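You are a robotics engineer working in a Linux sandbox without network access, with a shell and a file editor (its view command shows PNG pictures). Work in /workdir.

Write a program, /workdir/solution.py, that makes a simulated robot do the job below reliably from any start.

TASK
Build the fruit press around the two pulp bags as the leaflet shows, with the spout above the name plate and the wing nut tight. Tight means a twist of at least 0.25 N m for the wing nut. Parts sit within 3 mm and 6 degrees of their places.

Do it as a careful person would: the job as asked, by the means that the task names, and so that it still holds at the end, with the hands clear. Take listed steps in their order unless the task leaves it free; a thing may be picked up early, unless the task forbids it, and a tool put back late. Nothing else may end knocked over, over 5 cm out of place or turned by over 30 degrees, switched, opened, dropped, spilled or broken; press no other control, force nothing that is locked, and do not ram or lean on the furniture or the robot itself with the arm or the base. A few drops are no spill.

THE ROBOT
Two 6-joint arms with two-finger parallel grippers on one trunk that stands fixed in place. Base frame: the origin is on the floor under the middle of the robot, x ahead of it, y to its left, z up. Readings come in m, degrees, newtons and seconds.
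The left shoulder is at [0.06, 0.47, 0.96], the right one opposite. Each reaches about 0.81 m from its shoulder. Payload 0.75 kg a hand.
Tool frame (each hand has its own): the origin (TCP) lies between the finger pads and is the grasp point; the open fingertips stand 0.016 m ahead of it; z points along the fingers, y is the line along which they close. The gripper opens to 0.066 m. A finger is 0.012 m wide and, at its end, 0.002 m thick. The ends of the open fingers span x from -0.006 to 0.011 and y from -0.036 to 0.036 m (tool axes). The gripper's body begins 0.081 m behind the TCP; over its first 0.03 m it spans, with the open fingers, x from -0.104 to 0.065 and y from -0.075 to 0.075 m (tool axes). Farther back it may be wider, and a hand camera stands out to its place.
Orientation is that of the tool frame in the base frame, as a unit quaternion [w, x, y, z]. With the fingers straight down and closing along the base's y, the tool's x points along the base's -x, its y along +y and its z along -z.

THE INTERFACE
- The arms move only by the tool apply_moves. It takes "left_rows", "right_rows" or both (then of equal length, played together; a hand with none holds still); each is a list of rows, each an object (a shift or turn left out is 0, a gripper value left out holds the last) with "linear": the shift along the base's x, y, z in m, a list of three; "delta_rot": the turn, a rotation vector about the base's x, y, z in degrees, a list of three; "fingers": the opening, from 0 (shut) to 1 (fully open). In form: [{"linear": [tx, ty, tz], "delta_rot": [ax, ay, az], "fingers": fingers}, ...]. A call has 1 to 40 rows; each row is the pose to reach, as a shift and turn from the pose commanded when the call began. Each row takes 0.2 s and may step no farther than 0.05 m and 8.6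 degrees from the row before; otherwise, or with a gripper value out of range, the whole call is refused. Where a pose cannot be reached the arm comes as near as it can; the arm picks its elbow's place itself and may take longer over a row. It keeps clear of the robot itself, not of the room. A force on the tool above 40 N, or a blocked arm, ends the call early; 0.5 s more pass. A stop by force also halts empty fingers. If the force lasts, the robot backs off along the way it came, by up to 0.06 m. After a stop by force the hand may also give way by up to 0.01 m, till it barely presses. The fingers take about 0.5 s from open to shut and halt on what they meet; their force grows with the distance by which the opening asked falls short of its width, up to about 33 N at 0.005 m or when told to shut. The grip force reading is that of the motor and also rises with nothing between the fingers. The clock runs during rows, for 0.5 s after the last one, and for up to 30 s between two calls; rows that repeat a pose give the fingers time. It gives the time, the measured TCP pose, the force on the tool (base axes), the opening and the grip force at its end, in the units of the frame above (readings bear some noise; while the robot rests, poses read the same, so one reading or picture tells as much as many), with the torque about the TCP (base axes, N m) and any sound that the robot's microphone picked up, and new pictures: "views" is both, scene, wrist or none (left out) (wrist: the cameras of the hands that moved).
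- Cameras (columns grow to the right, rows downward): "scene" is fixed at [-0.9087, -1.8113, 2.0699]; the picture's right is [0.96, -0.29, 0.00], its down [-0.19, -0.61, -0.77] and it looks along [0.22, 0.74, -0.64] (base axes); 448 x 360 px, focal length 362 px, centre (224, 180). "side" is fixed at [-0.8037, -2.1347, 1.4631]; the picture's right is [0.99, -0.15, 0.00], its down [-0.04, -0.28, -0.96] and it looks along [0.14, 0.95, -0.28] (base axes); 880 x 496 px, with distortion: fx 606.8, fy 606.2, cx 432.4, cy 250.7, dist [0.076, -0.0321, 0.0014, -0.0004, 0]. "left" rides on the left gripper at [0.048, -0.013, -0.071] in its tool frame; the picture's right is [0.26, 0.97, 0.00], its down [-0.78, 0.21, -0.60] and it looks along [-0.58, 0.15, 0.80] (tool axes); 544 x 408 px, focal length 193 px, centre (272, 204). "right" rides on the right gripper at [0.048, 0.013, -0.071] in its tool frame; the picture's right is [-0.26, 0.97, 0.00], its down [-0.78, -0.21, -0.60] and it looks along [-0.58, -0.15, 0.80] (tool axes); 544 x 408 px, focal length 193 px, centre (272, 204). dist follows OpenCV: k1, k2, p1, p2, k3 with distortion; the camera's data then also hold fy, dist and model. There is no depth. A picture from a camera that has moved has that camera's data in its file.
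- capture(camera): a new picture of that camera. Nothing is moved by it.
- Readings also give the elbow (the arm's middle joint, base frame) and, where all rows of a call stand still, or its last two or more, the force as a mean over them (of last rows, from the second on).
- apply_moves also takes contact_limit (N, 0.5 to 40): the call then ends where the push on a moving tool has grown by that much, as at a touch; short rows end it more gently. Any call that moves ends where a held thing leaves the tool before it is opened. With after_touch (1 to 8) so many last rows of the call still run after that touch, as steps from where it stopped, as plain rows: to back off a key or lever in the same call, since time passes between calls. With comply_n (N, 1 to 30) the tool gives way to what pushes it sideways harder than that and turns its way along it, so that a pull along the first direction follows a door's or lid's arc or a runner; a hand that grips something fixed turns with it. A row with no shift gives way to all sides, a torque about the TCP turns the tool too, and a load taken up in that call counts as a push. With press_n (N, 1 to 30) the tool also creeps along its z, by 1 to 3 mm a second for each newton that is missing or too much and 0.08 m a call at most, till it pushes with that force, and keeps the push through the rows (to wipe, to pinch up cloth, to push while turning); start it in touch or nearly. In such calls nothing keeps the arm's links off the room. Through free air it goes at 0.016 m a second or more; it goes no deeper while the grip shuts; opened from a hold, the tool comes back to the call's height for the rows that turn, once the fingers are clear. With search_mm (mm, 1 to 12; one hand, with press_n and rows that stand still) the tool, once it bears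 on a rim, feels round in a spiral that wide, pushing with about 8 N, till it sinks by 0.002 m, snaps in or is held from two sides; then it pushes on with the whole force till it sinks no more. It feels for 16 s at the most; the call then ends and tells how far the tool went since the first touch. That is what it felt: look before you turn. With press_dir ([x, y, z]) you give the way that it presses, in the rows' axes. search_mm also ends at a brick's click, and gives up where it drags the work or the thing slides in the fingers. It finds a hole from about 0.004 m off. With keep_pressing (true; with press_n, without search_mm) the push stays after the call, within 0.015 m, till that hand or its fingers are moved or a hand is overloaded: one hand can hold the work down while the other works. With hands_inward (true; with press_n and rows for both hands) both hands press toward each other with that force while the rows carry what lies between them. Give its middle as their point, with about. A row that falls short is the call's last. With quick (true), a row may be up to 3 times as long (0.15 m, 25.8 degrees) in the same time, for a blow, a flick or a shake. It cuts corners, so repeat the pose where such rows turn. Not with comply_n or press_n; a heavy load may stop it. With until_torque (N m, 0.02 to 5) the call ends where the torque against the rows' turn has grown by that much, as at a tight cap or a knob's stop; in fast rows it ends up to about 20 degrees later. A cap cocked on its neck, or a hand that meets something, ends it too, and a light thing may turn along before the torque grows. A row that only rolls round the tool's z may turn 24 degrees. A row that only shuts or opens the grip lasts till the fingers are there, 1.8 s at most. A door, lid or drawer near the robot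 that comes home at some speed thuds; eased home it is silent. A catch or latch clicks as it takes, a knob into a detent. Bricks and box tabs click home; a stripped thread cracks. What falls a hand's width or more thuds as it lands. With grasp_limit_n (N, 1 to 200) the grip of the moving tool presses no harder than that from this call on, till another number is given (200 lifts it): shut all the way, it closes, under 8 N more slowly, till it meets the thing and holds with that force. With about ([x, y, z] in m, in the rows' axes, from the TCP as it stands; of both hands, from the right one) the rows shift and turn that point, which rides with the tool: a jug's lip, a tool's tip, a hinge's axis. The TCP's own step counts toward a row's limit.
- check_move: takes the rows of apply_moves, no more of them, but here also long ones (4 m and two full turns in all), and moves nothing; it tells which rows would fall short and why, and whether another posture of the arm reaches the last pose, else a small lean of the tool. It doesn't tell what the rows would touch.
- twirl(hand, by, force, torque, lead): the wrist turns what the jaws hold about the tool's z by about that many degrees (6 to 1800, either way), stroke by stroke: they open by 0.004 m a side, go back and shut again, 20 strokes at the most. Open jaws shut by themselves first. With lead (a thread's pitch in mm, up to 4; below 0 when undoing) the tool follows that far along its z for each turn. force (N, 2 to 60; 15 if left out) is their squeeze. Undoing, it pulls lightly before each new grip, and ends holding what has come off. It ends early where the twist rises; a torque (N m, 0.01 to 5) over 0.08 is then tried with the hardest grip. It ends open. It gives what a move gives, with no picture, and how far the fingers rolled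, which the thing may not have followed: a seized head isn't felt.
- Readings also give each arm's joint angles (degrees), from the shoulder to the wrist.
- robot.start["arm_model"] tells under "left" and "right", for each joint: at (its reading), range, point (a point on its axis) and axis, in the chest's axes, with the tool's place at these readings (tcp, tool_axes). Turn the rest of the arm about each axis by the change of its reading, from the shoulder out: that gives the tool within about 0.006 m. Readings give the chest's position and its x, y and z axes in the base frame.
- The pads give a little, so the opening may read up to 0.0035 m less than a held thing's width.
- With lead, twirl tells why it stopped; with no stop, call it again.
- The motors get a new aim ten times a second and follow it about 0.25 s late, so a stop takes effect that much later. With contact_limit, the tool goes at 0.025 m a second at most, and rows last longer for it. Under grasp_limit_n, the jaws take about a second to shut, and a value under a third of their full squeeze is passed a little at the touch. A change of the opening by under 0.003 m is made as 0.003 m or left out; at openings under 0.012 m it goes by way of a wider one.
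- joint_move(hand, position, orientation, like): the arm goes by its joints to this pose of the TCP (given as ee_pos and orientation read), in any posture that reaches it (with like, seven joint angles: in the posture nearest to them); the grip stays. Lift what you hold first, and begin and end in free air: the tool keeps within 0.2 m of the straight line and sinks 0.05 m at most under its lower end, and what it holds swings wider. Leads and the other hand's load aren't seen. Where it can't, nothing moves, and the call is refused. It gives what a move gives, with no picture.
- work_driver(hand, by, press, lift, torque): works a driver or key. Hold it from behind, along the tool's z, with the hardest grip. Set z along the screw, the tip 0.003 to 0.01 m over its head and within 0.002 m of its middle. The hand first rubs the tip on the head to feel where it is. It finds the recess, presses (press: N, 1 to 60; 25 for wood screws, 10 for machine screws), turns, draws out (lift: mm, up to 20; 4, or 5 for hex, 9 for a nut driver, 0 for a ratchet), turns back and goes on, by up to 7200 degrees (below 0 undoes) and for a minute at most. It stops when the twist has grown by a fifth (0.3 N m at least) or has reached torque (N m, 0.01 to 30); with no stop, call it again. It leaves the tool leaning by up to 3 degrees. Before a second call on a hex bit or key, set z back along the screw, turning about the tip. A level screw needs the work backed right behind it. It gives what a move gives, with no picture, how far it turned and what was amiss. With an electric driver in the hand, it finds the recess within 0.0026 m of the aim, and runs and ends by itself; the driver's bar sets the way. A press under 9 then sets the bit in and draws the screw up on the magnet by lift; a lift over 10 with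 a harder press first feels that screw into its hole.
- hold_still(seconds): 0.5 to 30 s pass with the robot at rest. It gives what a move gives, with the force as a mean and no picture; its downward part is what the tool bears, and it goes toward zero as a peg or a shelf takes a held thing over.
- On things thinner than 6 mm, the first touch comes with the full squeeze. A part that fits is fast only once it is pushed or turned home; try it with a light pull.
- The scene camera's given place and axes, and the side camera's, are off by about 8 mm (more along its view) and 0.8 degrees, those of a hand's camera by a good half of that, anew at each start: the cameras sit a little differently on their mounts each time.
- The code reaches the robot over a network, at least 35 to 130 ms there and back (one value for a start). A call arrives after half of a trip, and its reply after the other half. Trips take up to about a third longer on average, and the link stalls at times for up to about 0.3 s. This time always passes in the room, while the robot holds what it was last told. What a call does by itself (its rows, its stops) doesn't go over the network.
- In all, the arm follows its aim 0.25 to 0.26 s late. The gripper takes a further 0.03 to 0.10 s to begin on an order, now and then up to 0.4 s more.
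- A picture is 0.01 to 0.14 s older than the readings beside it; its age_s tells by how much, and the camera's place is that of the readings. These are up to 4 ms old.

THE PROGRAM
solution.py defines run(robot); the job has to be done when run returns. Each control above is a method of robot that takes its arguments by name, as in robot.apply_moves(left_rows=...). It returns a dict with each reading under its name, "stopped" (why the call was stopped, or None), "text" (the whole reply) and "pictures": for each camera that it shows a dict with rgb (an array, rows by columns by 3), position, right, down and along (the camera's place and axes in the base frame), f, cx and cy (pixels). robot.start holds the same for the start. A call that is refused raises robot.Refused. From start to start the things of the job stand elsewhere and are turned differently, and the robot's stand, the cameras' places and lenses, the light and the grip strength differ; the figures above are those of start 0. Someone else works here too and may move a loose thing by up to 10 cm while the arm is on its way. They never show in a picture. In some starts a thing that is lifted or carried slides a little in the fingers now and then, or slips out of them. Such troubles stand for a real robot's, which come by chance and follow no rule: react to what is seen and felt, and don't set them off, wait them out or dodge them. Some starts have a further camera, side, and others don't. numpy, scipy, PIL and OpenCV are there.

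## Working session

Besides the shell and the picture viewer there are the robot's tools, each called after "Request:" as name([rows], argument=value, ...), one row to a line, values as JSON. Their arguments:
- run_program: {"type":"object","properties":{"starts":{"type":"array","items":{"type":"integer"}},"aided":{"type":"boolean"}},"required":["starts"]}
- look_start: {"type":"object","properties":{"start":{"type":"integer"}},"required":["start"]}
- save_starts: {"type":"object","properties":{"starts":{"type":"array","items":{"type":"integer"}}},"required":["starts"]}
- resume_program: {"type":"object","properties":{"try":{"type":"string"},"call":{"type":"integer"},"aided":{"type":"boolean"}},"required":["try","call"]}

Start 0 reads:
time: 0.0
left_ee_pos: [0.3677, 0.1993, 1.0196]
left_orientation: [-0.007, 0.002, 1.0, 0.006]
left_force: [-0.4, -0.4, -0.2]
left_ft_torque: [-0.01, 0.0, -0.02]
left_opening: 0.066
left_finger_force: 0.1
left_joint angles: [41.3, 10.8, 0.0, 83.8, 0.1, 86.6, 41.1]
left_elbow: [0.1459, 0.3941, 1.2429]
right_ee_pos: [0.3264, -0.7162, 1.0486]
right_orientation: [-0.01, 0.002, 1.0, 0.009]
right_force: [0.7, -0.3, 0.0]
right_ft_torque: [-0.01, -0.01, 0.01]
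right_opening: 0.066
right_finger_force: 0.1
right_joint angles: [-42.7, 1.7, 0.0, 90.1, -0.1, 89.8, -42.5]
right_elbow: [0.1101, -0.5168, 1.258]
chest position: [-0.0001, -0.0001, 0.9602]
chest axes: [[1.0, 0.0, 0.0], [0.0, 1.0, 0.0], [0.0, 0.0, 1.0]]
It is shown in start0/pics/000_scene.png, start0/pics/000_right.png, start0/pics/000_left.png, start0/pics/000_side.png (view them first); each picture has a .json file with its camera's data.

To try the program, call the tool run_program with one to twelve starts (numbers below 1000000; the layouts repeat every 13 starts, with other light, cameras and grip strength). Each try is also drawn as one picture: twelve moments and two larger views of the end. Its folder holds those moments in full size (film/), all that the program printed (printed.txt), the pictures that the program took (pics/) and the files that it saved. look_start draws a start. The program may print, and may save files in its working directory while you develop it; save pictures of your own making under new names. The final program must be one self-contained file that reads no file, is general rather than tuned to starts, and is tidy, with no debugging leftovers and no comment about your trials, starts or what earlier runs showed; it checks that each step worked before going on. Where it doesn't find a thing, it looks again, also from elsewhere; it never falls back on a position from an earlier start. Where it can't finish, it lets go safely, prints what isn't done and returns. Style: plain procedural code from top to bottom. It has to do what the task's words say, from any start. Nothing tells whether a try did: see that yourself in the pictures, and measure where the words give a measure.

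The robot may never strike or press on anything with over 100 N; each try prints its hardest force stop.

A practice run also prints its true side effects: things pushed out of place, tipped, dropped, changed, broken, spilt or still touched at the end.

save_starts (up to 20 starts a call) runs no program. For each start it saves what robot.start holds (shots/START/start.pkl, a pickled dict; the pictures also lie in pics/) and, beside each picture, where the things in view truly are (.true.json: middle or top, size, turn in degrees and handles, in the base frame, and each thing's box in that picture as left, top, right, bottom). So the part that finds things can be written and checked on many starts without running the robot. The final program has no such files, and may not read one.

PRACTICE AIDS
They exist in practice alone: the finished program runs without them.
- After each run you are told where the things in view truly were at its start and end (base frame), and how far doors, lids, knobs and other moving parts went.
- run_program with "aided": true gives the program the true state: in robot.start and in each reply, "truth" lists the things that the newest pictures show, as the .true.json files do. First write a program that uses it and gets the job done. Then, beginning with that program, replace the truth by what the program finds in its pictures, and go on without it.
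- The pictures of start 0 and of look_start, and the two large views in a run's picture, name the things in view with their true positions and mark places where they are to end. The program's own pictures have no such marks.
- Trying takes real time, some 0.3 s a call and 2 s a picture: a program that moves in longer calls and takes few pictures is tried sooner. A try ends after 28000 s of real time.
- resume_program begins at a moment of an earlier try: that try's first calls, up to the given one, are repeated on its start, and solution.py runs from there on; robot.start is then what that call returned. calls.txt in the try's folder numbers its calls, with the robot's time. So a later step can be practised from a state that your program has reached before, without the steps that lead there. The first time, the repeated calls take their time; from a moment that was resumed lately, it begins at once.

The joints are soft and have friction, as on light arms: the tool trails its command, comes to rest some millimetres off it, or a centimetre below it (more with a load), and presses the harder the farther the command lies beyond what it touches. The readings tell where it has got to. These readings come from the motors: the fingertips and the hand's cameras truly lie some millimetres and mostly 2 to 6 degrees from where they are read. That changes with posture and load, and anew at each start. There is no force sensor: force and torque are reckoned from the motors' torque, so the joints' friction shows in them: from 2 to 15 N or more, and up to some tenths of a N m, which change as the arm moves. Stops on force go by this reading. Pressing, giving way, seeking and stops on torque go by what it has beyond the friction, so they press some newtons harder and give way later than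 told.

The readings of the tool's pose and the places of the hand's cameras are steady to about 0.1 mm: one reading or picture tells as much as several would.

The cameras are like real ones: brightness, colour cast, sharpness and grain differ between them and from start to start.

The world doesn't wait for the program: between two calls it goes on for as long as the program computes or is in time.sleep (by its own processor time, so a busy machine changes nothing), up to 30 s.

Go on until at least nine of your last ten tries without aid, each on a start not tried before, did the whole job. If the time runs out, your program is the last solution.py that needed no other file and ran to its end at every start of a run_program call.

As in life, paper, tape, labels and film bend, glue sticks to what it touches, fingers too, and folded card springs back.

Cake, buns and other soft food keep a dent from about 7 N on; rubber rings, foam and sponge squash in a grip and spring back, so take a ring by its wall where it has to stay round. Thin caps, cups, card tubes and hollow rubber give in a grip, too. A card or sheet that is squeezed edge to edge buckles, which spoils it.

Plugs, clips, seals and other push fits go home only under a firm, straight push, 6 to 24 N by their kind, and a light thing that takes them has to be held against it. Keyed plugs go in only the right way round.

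```bash
cd /workdir; ls -laR . | head -50; for f in start0/pics/*.json; do echo $f; cat $f; echo; done; nproc; python3 -V
```

```text
.:
total 16
drwxr-xr-x  4 agent agent 4096 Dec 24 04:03 .
drwxr-xr-x 22 root  root  4096 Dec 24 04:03 ..
drwxr-xr-x  2 agent agent 4096 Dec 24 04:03 pics
drwxr-xr-x  3 agent agent 4096 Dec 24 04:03 start0

./pics:
total 8
drwxr-xr-x 2 agent agent 4096 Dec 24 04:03 .
drwxr-xr-x 4 agent agent 4096 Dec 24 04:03 ..

./start0:
total 12
drwxr-xr-x 3 agent agent 4096 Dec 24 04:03 .
drwxr-xr-x 4 agent agent 4096 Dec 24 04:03 ..
drwxr-xr-x 2 agent agent 4096 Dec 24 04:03 pics

./start0/pics:
total 1328
drwxr-xr-x 2 agent agent   4096 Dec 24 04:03 .
drwxr-xr-x 3 agent agent   4096 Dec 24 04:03 ..
-rw-r--r-- 1 agent agent    197 Jan  1  1970 000_left.json
-rw-r--r-- 1 agent agent 268140 Jan  1  1970 000_left.png
-rw-r--r-- 1 agent agent    198 Jan  1  1970 000_right.json
-rw-r--r-- 1 agent agent 302755 Jan  1  1970 000_right.png
-rw-r--r-- 1 agent agent    199 Jan  1  1970 000_scene.json
-rw-r--r-- 1 agent agent 268549 Jan  1  1970 000_scene.png
-rw-r--r-- 1 agent agent    277 Jan  1  1970 000_side.json
-rw-r--r-- 1 agent agent 491480 Jan  1  1970 000_side.png
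start0/pics/000_left.json
{"position": [0.3191, 0.1853, 1.0917], "right": [-0.2514, 0.9677, 0.0174], "down": [0.7859, 0.1936, 0.5873], "along": [0.565, 0.1613, -0.8093], "f": 192.6, "cx": 272.0, "cy": 204.0, "age_s": 0.033}
start0/pics/000_right.json
{"position": [0.2796, -0.7035, 1.1207], "right": [0.262, 0.965, 0.0133], "down": [0.7873, -0.2216, 0.5753], "along": [0.5582, -0.1403, -0.8178], "f": 192.6, "cx": 272.0, "cy": 204.0, "age_s": 0.032}
start0/pics/000_scene.json
{"position": [-0.9087, -1.8113, 2.0699], "right": [0.9566, -0.2914, 0.0], "down": [-0.1864, -0.6118, -0.7688], "along": [0.224, 0.7354, -0.6395], "f": 362.4, "cx": 224.0, "cy": 180.0, "age_s": 0.025}
start0/pics/000_side.json
{"position": [-0.8037, -2.1347, 1.4631], "right": [0.9893, -0.1461, 0.0], "down": [-0.041, -0.2778, -0.9598], "along": [0.1402, 0.9495, -0.2808], "f": 606.8, "cx": 432.4, "cy": 250.7, "fy": 606.2, "dist": [0.076, -0.0321, 0.0014, -0.0004, 0], "model": "radial", "age_s": 0.037}
2
Python 3.13.15
```

View /workdir/start0/pics/000_scene.png

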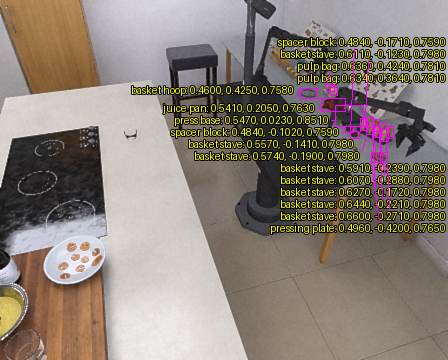

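View /workdir/start0/pics/000_right.png

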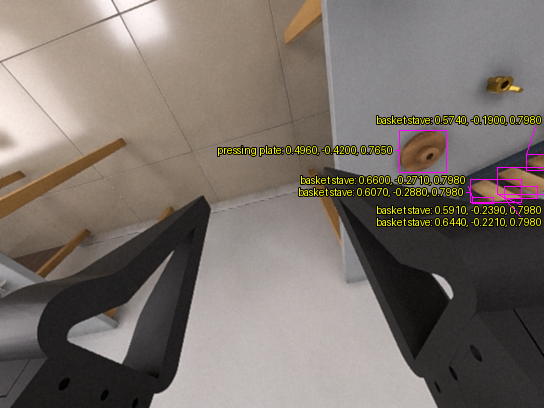

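View /workdir/start0/pics/000_left.png

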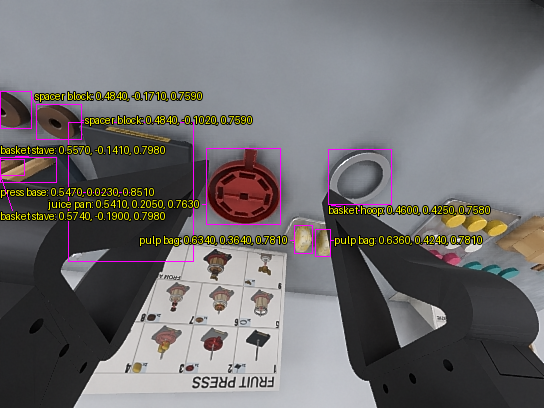

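View /workdir/start0/pics/000_side.png

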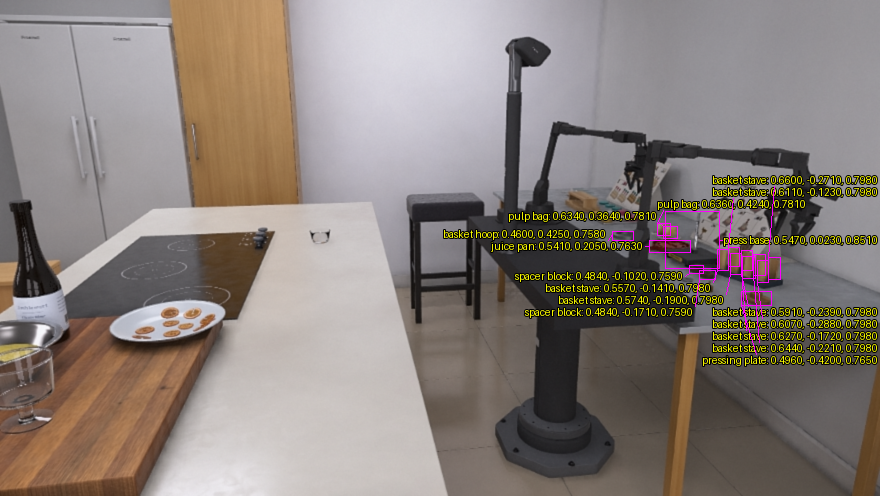

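Request:
save_starts(starts=[0,1,2,3,4,5,6,7,8,9,10,11,12])

```text
shots/0: start.pkl, pics/000_scene.true.json, pics/000_right.true.json, pics/000_left.true.json, pics/000_side.true.json
shots/1: start.pkl, pics/000_scene.true.json, pics/000_right.true.json, pics/000_left.true.json, pics/000_side.true.json
shots/2: start.pkl, pics/000_scene.true.json, pics/000_right.true.json, pics/000_left.true.json, pics/000_side.true.json
shots/3: start.pkl, pics/000_scene.true.json, pics/000_right.true.json, pics/000_left.true.json, pics/000_side.true.json
shots/4: start.pkl, pics/000_scene.true.json, pics/000_right.true.json, pics/000_left.true.json, pics/000_side.true.json
shots/5: start.pkl, pics/000_scene.true.json, pics/000_right.true.json, pics/000_left.true.json, pics/000_side.true.json
shots/6: start.pkl, pics/000_scene.true.json, pics/000_right.true.json, pics/000_left.true.json, pics/000_side.true.json
shots/7: start.pkl, pics/000_scene.true.json, pics/000_right.true.json, pics/000_left.true.json, pics/000_side.true.json
shots/8: start.pkl, pics/000_scene.true.json, pics/000_right.true.json, pics/000_left.true.json, pics/000_side.true.json
shots/9: start.pkl, pics/000_scene.true.json, pics/000_right.true.json, pics/000_left.true.json, pics/000_side.true.json
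shots/10: start.pkl, pics/000_scene.true.json, pics/000_right.true.json, pics/000_left.true.json, pics/000_side.true.json
shots/11: start.pkl, pics/000_scene.true.json, pics/000_right.true.json, pics/000_left.true.json, pics/000_side.true.json
shots/12: start.pkl, pics/000_scene.true.json, pics/000_right.true.json, pics/000_left.true.json, pics/000_side.true.json
```

```bash
cd /workdir; ls shots/0 shots/0/pics; for f in shots/0/pics/*.true.json; do echo $f; cat $f; echo; done; python3 -c "
import pickle
d=pickle.load(open('shots/0/start.pkl','rb'))
for k,v in d.items():
    if k=='pictures':
        for c,p in v.items(): print(c,{a:(b if a!='rgb' else b.shape) for a,b in p.items()})
    else: print(k,v)
"
```

```text
shots/0:
pics
start.pkl

shots/0/pics:
000_left.json
000_left.png
000_left.true.json
000_right.json
000_right.png
000_right.true.json
000_scene.json
000_scene.png
000_scene.true.json
000_side.json
000_side.png
000_side.true.json
shots/0/pics/000_left.true.json
{"time_s": 0.0, "things": [{"name": "press base", "centre": [0.547, 0.023, 0.851], "size": [0.16, 0.16, 0.202], "yaw": -88.0, "tilt": 0, "foot_top_z": [0.75, 0.952], "box": [68, 122, 193, 261]}, {"name": "juice pan", "centre": [0.541, 0.205, 0.763], "size": [0.15, 0.173, 0.026], "yaw": -86.0, "tilt": 0, "foot_top_z": [0.75, 0.776], "box": [206, 148, 280, 224]}, {"name": "pulp bag", "centre": [0.634, 0.364, 0.781], "size": [0.056, 0.029, 0.054], "yaw": -2.0, "tilt": 0, "foot_top_z": [0.754, 0.808], "box": [294, 225, 312, 253]}, {"name": "pulp bag", "centre": [0.636, 0.424, 0.781], "size": [0.056, 0.029, 0.054], "yaw": -2.0, "tilt": 0, "foot_top_z": [0.754, 0.808], "box": [315, 229, 330, 256]}, {"name": "basket stave", "centre": [0.557, -0.141, 0.798], "size": [0.03, 0.01, 0.085], "yaw": -71.0, "tilt":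 0, "foot_top_z": [0.756, 0.841], "box": [0, 157, 56, 182]}, {"name": "basket stave", "centre": [0.574, -0.19, 0.798], "size": [0.03, 0.01, 0.085], "yaw": -71.0, "tilt": 0, "foot_top_z": [0.756, 0.841], "box": [0, 159, 24, 175]}, {"name": "basket stave", "centre": [0.591, -0.239, 0.798], "size": [0.03, 0.01, 0.085], "yaw": -71.0, "tilt": 0, "foot_top_z": [0.756, 0.841]}, {"name": "basket stave", "centre": [0.607, -0.288, 0.798], "size": [0.03, 0.01, 0.085], "yaw": -71.0, "tilt": 0, "foot_top_z": [0.756, 0.841]}, {"name": "basket stave", "centre": [0.611, -0.123, 0.798], "size": [0.03, 0.01, 0.085], "yaw": -71.0, "tilt": 0, "foot_top_z": [0.756, 0.841]}, {"name": "basket stave", "centre": [0.627, -0.172, 0.798], "size": [0.03, 0.01, 0.085], "yaw": -71.0, "tilt": 0, "foot_top_z": [0.756, 0.841]}, {"name": "basket stave", "centre": [0.644, -0.221, 0.798], "size": [0.03, 0.01, 0.085], "yaw": -71.0, "tilt": 0, "foot_top_z": [0.756, 0.841]}, {"name": "basket stave", "centre": [0.66, -0.271, 0.798], "size": [0.03, 0.01, 0.085], "yaw": -71.0, "tilt": 0, "foot_top_z": [0.756, 0.841]}, {"name": "basket hoop", "centre": [0.46, 0.425, 0.758], "size": [0.121, 0.121, 0.016], "yaw": -72.0, "tilt": 0, "foot_top_z": [0.75, 0.766], "box": [328, 149, 391, 204]}, {"name": "pressing plate", "centre": [0.496, -0.42, 0.765], "size": [0.084, 0.084, 0.03], "yaw": -75.0, "tilt": 0, "foot_top_z": [0.75, 0.78]}, {"name": "spacer block", "centre": [0.484, -0.102, 0.759], "size": [0.048, 0.046, 0.018], "yaw": -88.0, "tilt": 0, "foot_top_z": [0.75, 0.768], "box": [36, 104, 81, 139]}, {"name": "spacer block", "centre": [0.484, -0.171, 0.759], "size": [0.048, 0.046, 0.018], "yaw": -106.0, "tilt": 0, "foot_top_z": [0.75, 0.768], "box": [0, 91, 31, 128]}]}
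shots/0/pics/000_right.true.json
{"time_s": 0.0, "things": [{"name": "press base", "centre": [0.547, 0.023, 0.851], "size": [0.16, 0.16, 0.202], "yaw": -88.0, "tilt": 0, "foot_top_z": [0.75, 0.952]}, {"name": "juice pan", "centre": [0.541, 0.205, 0.763], "size": [0.15, 0.173, 0.026], "yaw": -86.0, "tilt": 0, "foot_top_z": [0.75, 0.776]}, {"name": "pulp bag", "centre": [0.634, 0.364, 0.781], "size": [0.056, 0.029, 0.054], "yaw": -2.0, "tilt": 0, "foot_top_z": [0.754, 0.808]}, {"name": "pulp bag", "centre": [0.636, 0.424, 0.781], "size": [0.056, 0.029, 0.054], "yaw": -2.0, "tilt": 0, "foot_top_z": [0.754, 0.808]}, {"name": "basket stave", "centre": [0.557, -0.141, 0.798], "size": [0.03, 0.01, 0.085], "yaw": -71.0, "tilt": 0, "foot_top_z": [0.756, 0.841]}, {"name": "basket stave", "centre": [0.574, -0.19, 0.798], "size": [0.03, 0.01, 0.085], "yaw": -71.0, "tilt": 0, "foot_top_z": [0.756, 0.841], "box": [526, 154, 544, 170]}, {"name": "basket stave", "centre": [0.591, -0.239, 0.798], "size": [0.03, 0.01, 0.085], "yaw": -71.0, "tilt": 0, "foot_top_z": [0.756, 0.841], "box": [497, 167, 544, 194]}, {"name": "basket stave", "centre": [0.607, -0.288, 0.798], "size": [0.03, 0.01, 0.085], "yaw": -71.0, "tilt": 0, "foot_top_z": [0.756, 0.841], "box": [470, 179, 521, 202]}, {"name": "basket stave", "centre": [0.611, -0.123, 0.798], "size": [0.03, 0.01, 0.085], "yaw": -71.0, "tilt": 0, "foot_top_z": [0.756, 0.841]}, {"name": "basket stave", "centre": [0.627, -0.172, 0.798], "size": [0.03, 0.01, 0.085], "yaw": -71.0, "tilt": 0, "foot_top_z": [0.756, 0.841]}, {"name": "basket stave", "centre": [0.644, -0.221, 0.798], "size": [0.03, 0.01, 0.085], "yaw": -71.0, "tilt": 0, "foot_top_z": [0.756, 0.841], "box": [504, 186, 537, 198]}, {"name": "basket stave", "centre": [0.66, -0.271, 0.798],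 "size": [0.03, 0.01, 0.085], "yaw": -71.0, "tilt": 0, "foot_top_z": [0.756, 0.841], "box": [472, 197, 493, 203]}, {"name": "basket hoop", "centre": [0.46, 0.425, 0.758], "size": [0.121, 0.121, 0.016], "yaw": -72.0, "tilt": 0, "foot_top_z": [0.75, 0.766]}, {"name": "pressing plate", "centre": [0.496, -0.42, 0.765], "size": [0.084, 0.084, 0.03], "yaw": -75.0, "tilt": 0, "foot_top_z": [0.75, 0.78], "box": [399, 130, 446, 172]}, {"name": "spacer block", "centre": [0.484, -0.102, 0.759], "size": [0.048, 0.046, 0.018], "yaw": -88.0, "tilt": 0, "foot_top_z": [0.75, 0.768]}, {"name": "spacer block", "centre": [0.484, -0.171, 0.759], "size": [0.048, 0.046, 0.018], "yaw": -106.0, "tilt": 0, "foot_top_z": [0.75, 0.768]}]}
shots/0/pics/000_scene.true.json
{"time_s": 0.0, "things": [{"name": "press base", "centre": [0.547, 0.023, 0.851], "size": [0.16, 0.16, 0.202], "yaw": -88.0, "tilt": 0, "foot_top_z": [0.75, 0.952], "box": [335, 105, 363, 126]}, {"name": "juice pan", "centre": [0.541, 0.205, 0.763], "size": [0.15, 0.173, 0.026], "yaw": -86.0, "tilt": 0, "foot_top_z": [0.75, 0.776], "box": [321, 98, 345, 111]}, {"name": "pulp bag", "centre": [0.634, 0.364, 0.781], "size": [0.056, 0.029, 0.054], "yaw": -2.0, "tilt": 0, "foot_top_z": [0.754, 0.808], "box": [330, 87, 337, 95]}, {"name": "pulp bag", "centre": [0.636, 0.424, 0.781], "size": [0.056, 0.029, 0.054], "yaw": -2.0, "tilt": 0, "foot_top_z": [0.754, 0.808], "box": [326, 84, 334, 91]}, {"name": "basket stave", "centre": [0.557, -0.141, 0.798], "size": [0.03, 0.01, 0.085], "yaw": -71.0, "tilt": 0, "foot_top_z": [0.756, 0.841], "box": [360, 118, 367, 130]}, {"name": "basket stave", "centre": [0.574, -0.19, 0.798], "size": [0.03, 0.01, 0.085], "yaw": -71.0, "tilt": 0, "foot_top_z": [0.756, 0.841], "box": [366, 122, 374, 134]}, {"name":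 "basket stave", "centre": [0.591, -0.239, 0.798], "size": [0.03, 0.01, 0.085], "yaw": -71.0, "tilt": 0, "foot_top_z": [0.756, 0.841], "box": [373, 126, 381, 137]}, {"name": "basket stave", "centre": [0.607, -0.288, 0.798], "size": [0.03, 0.01, 0.085], "yaw": -71.0, "tilt": 0, "foot_top_z": [0.756, 0.841], "box": [380, 129, 388, 141]}, {"name": "basket stave", "centre": [0.611, -0.123, 0.798], "size": [0.03, 0.01, 0.085], "yaw": -71.0, "tilt": 0, "foot_top_z": [0.756, 0.841], "box": [365, 116, 372, 127]}, {"name": "basket stave", "centre": [0.627, -0.172, 0.798], "size": [0.03, 0.01, 0.085], "yaw": -71.0, "tilt": 0, "foot_top_z": [0.756, 0.841], "box": [372, 119, 379, 131]}, {"name": "basket stave", "centre": [0.644, -0.221, 0.798], "size": [0.03, 0.01, 0.085], "yaw": -71.0, "tilt": 0, "foot_top_z": [0.756, 0.841], "box": [379, 123, 386, 134]}, {"name": "basket stave", "centre": [0.66, -0.271, 0.798], "size": [0.03, 0.01, 0.085], "yaw": -71.0, "tilt": 0, "foot_top_z": [0.756, 0.841], "box": [386, 126, 393, 138]}, {"name": "basket hoop", "centre": [0.46, 0.425, 0.758], "size": [0.121, 0.121, 0.016], "yaw": -72.0, "tilt": 0, "foot_top_z": [0.75, 0.766], "box": [300, 88, 317, 98]}, {"name": "pressing plate", "centre": [0.496, -0.42, 0.765], "size": [0.084, 0.084, 0.03], "yaw": -75.0, "tilt": 0, "foot_top_z": [0.75, 0.78], "box": [371, 152, 387, 162]}, {"name": "spacer block", "centre": [0.484, -0.102, 0.759], "size": [0.048, 0.046, 0.018], "yaw": -88.0, "tilt": 0, "foot_top_z": [0.75, 0.768], "box": [345, 126, 353, 132]}, {"name": "spacer block", "centre": [0.484, -0.171, 0.759], "size": [0.048, 0.046, 0.018], "yaw": -106.0, "tilt": 0, "foot_top_z": [0.75, 0.768], "box": [350, 131, 358, 138]}]}
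shots/0/pics/000_side.true.json
{"time_s": 0.0, "things": [{"name": "press base", "centre": [0.547, 0.023, 0.851], "size": [0.16, 0.16, 0.202], "yaw": -88.0, "tilt": 0, "foot_top_z": [0.75, 0.952], "box": [665, 211, 719, 268]}, {"name": "juice pan", "centre": [0.541, 0.205, 0.763], "size": [0.15, 0.173, 0.026], "yaw": -86.0, "tilt": 0, "foot_top_z": [0.75, 0.776], "box": [649, 240, 690, 252]}, {"name": "pulp bag", "centre": [0.634, 0.364, 0.781], "size": [0.056, 0.029, 0.054], "yaw": -2.0, "tilt": 0, "foot_top_z": [0.754, 0.808], "box": [663, 226, 677, 238]}, {"name": "pulp bag", "centre": [0.636, 0.424, 0.781], "size": [0.056, 0.029, 0.054], "yaw": -2.0, "tilt": 0, "foot_top_z": [0.754, 0.808], "box": [657, 223, 670, 235]}, {"name": "basket stave", "centre": [0.557, -0.141, 0.798], "size": [0.03, 0.01, 0.085], "yaw": -71.0, "tilt": 0, "foot_top_z": [0.756, 0.841], "box": [717, 249, 728, 270]}, {"name": "basket stave", "centre": [0.574, -0.19, 0.798], "size": [0.03, 0.01, 0.085], "yaw": -71.0, "tilt": 0, "foot_top_z": [0.756, 0.841], "box": [730, 253, 741, 274]}, {"name": "basket stave", "centre": [0.591, -0.239, 0.798], "size": [0.03, 0.01, 0.085], "yaw": -71.0, "tilt": 0, "foot_top_z": [0.756, 0.841], "box": [742, 256, 755, 278]}, {"name": "basket stave", "centre": [0.607, -0.288, 0.798], "size": [0.03, 0.01, 0.085], "yaw": -71.0, "tilt": 0, "foot_top_z": [0.756, 0.841], "box": [757, 260, 768, 282]}, {"name": "basket stave", "centre": [0.611, -0.123, 0.798], "size": [0.03, 0.01, 0.085], "yaw": -71.0, "tilt": 0, "foot_top_z": [0.756, 0.841], "box": [728, 247, 739, 266]}, {"name": "basket stave", "centre": [0.627, -0.172, 0.798], "size": [0.03, 0.01, 0.085], "yaw": -71.0, "tilt": 0, "foot_top_z": [0.756, 0.841], "box": [741, 250, 752, 270]}, {"name": "basket stave", "centre":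 [0.644, -0.221, 0.798], "size": [0.03, 0.01, 0.085], "yaw": -71.0, "tilt": 0, "foot_top_z": [0.756, 0.841], "box": [753, 254, 765, 275]}, {"name": "basket stave", "centre": [0.66, -0.271, 0.798], "size": [0.03, 0.01, 0.085], "yaw": -71.0, "tilt": 0, "foot_top_z": [0.756, 0.841], "box": [768, 257, 780, 279]}, {"name": "basket hoop", "centre": [0.46, 0.425, 0.758], "size": [0.121, 0.121, 0.016], "yaw": -72.0, "tilt": 0, "foot_top_z": [0.75, 0.766], "box": [612, 231, 633, 240]}, {"name": "pressing plate", "centre": [0.496, -0.42, 0.765], "size": [0.084, 0.084, 0.03], "yaw": -75.0, "tilt": 0, "foot_top_z": [0.75, 0.78], "box": [741, 291, 771, 305]}, {"name": "spacer block", "centre": [0.484, -0.102, 0.759], "size": [0.048, 0.046, 0.018], "yaw": -88.0, "tilt": 0, "foot_top_z": [0.75, 0.768], "box": [689, 265, 703, 273]}, {"name": "spacer block", "centre": [0.484, -0.171, 0.759], "size": [0.048, 0.046, 0.018], "yaw": -106.0, "tilt": 0, "foot_top_z": [0.75, 0.768], "box": [699, 270, 715, 279]}]}
stopped None
text time: 0.0
left_ee_pos: [0.3677, 0.1993, 1.0196]
left_orientation: [-0.007, 0.002, 1.0, 0.006]
left_force: [-0.4, -0.4, -0.2]
left_ft_torque: [-0.01, 0.0, -0.02]
left_opening: 0.066
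left_finger_force: 0.1
left_joint angles: [41.3, 10.8, 0.0, 83.8, 0.1, 86.6, 41.1]
left_elbow: [0.1459, 0.3941, 1.2429]
right_ee_pos: [0.3264, -0.7162, 1.0486]
right_orientation: [-0.01, 0.002, 1.0, 0.009]
right_force: [0.7, -0.3, 0.0]
right_ft_torque: [-0.01, -0.01, 0.01]
right_opening: 0.066
right_finger_force: 0.1
right_joint angles: [-42.7, 1.7, 0.0, 90.1, -0.1, 89.8, -42.5]
right_elbow: [0.1101, -0.5168, 1.258]
chest position: [-0.0001, -0.0001, 0.9602]
chest axes: [[1.0, 0.0, 0.0], [0.0, 1.0, 0.0], [0.0, 0.0, 1.0]]
time 0.0
left_ee_pos [0.3677, 0.1993, 1.0196]
left_orientation [-0.007, 0.002, 1.0, 0.006]
left_force [-0.4, -0.4, -0.2]
left_ft_torque [-0.01, 0.0, -0.02]
left_opening 0.066
left_finger_force 0.1
left_joint angles [41.3, 10.8, 0.0, 83.8, 0.1, 86.6, 41.1]
left_elbow [0.1459, 0.3941, 1.2429]
right_ee_pos [0.3264, -0.7162, 1.0486]
right_orientation [-0.01, 0.002, 1.0, 0.009]
right_force [0.7, -0.3, 0.0]
right_ft_torque [-0.01, -0.01, 0.01]
right_opening 0.066
right_finger_force 0.1
right_joint angles [-42.7, 1.7, 0.0, 90.1, -0.1, 89.8, -42.5]
right_elbow [0.1101, -0.5168, 1.258]
chest position [-0.0001, -0.0001, 0.9602]
chest axes [[1.0, 0.0, 0.0], [0.0, 1.0, 0.0], [0.0, 0.0, 1.0]]
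scene {'position': array([-0.9087, -1.8113,  2.0699]), 'right': array([ 0.9566, -0.2914,  0.    ]), 'down': array([-0.1864, -0.6118, -0.7688]), 'along': array([ 0.224 ,  0.7354, -0.6395]), 'f': 362.4, 'cx': 224.0, 'cy': 180.0, 'age_s': 0.025, 'rgb': (360, 448, 3)}
right {'position': array([ 0.2796, -0.7035,  1.1207]), 'right': array([0.262 , 0.965 , 0.0133]), 'down': array([ 0.7873, -0.2216,  0.5753]), 'along': array([ 0.5582, -0.1403, -0.8178]), 'f': 192.6, 'cx': 272.0, 'cy': 204.0, 'age_s': 0.032, 'rgb': (408, 544, 3)}
left {'position': array([0.3191, 0.1853, 1.0917]), 'right': array([-0.2514,  0.9677,  0.0174]), 'down': array([0.7859, 0.1936, 0.5873]), 'along': array([ 0.565 ,  0.1613, -0.8093]), 'f': 192.6, 'cx': 272.0, 'cy': 204.0, 'age_s': 0.033, 'rgb': (408, 544, 3)}
side {'position': array([-0.8037, -2.1347,  1.4631]), 'right': array([ 0.9893, -0.1461,  0.    ]), 'down': array([-0.041 , -0.2778, -0.9598]), 'along': array([ 0.1402,  0.9495, -0.2808]), 'f': 606.8, 'cx': 432.4, 'cy': 250.7, 'fy': 606.2, 'dist': array([ 0.076 , -0.0321,  0.0014, -0.0004,  0.    ]), 'model': 'radial', 'age_s': 0.037, 'rgb': (496, 880, 3)}
arm_model {'left': {'at': [41.33, 10.82, 0.0, 83.75, 0.06, 86.56, 41.12], 'range': [[-175.0, 175.0], [-104.0, 70.0], [0.0, 0.0], [2.0, 178.0], [-175.0, 175.0], [-105.0, 126.0], [-175.0, 175.0]], 'point': [[0.06, 0.47, -0.048], [0.06, 0.47, 0.0], [0.06, 0.47, 0.0], [0.1462, 0.3942, 0.2835], [0.2959, 0.2625, 0.2675], [0.3708, 0.1967, 0.2595], [0.3692, 0.198, 0.1548]], 'axis': [[0.0, 0.0, -1.0], [0.6603, 0.751, 0.0], [0.0, 0.0, 0.0], [0.6603, 0.751, 0.0], [-0.7486, 0.6582, 0.0798], [0.6603, 0.751, -0.001], [0.0155, -0.0123, 0.9998]], 'slides': [False, False, False, False, False, False, False], 'tcp': [0.3678, 0.1992, 0.0598], 'tool_axes': [[-0.9999, 0.0027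, 0.0148], [0.0028, 0.9999, 0.0123], [-0.0147, 0.0123, -0.9998]]}, 'right': {'at': [-42.7, 1.74, 0.0, 90.11, -0.08, 89.77, -42.51], 'range': [[-175.0, 175.0], [-104.0, 70.0], [0.0, 0.0], [2.0, 178.0], [-175.0, 175.0], [-105.0, 126.0], [-175.0, 175.0]], 'point': [[0.06, -0.47, -0.0481], [0.06, -0.47, 0.0], [0.06, -0.47, 0.0], [0.1104, -0.5165, 0.2981], [0.2573, -0.6521, 0.2916], [0.3308, -0.7199, 0.2884], [0.3285, -0.718, 0.1837]], 'axis': [[0.0, 0.0, 1.0], [0.6781, 0.7349, 0.0], [0.0, 0.0, 0.0], [0.6781, 0.7349, 0.0], [0.7346, -0.6778, -0.0323], [0.6781, 0.735, -0.0015], [-0.0218, 0.0181, -0.9996]], 'slides': [False, False, False, False, False, False, False], 'tcp': [0.3265, -0.7162, 0.0887], 'tool_axes': [[-0.9998, 0.0039, 0.0211], [0.0043, 0.9998, 0.018], [-0.021, 0.0181, -0.9996]]}}
```

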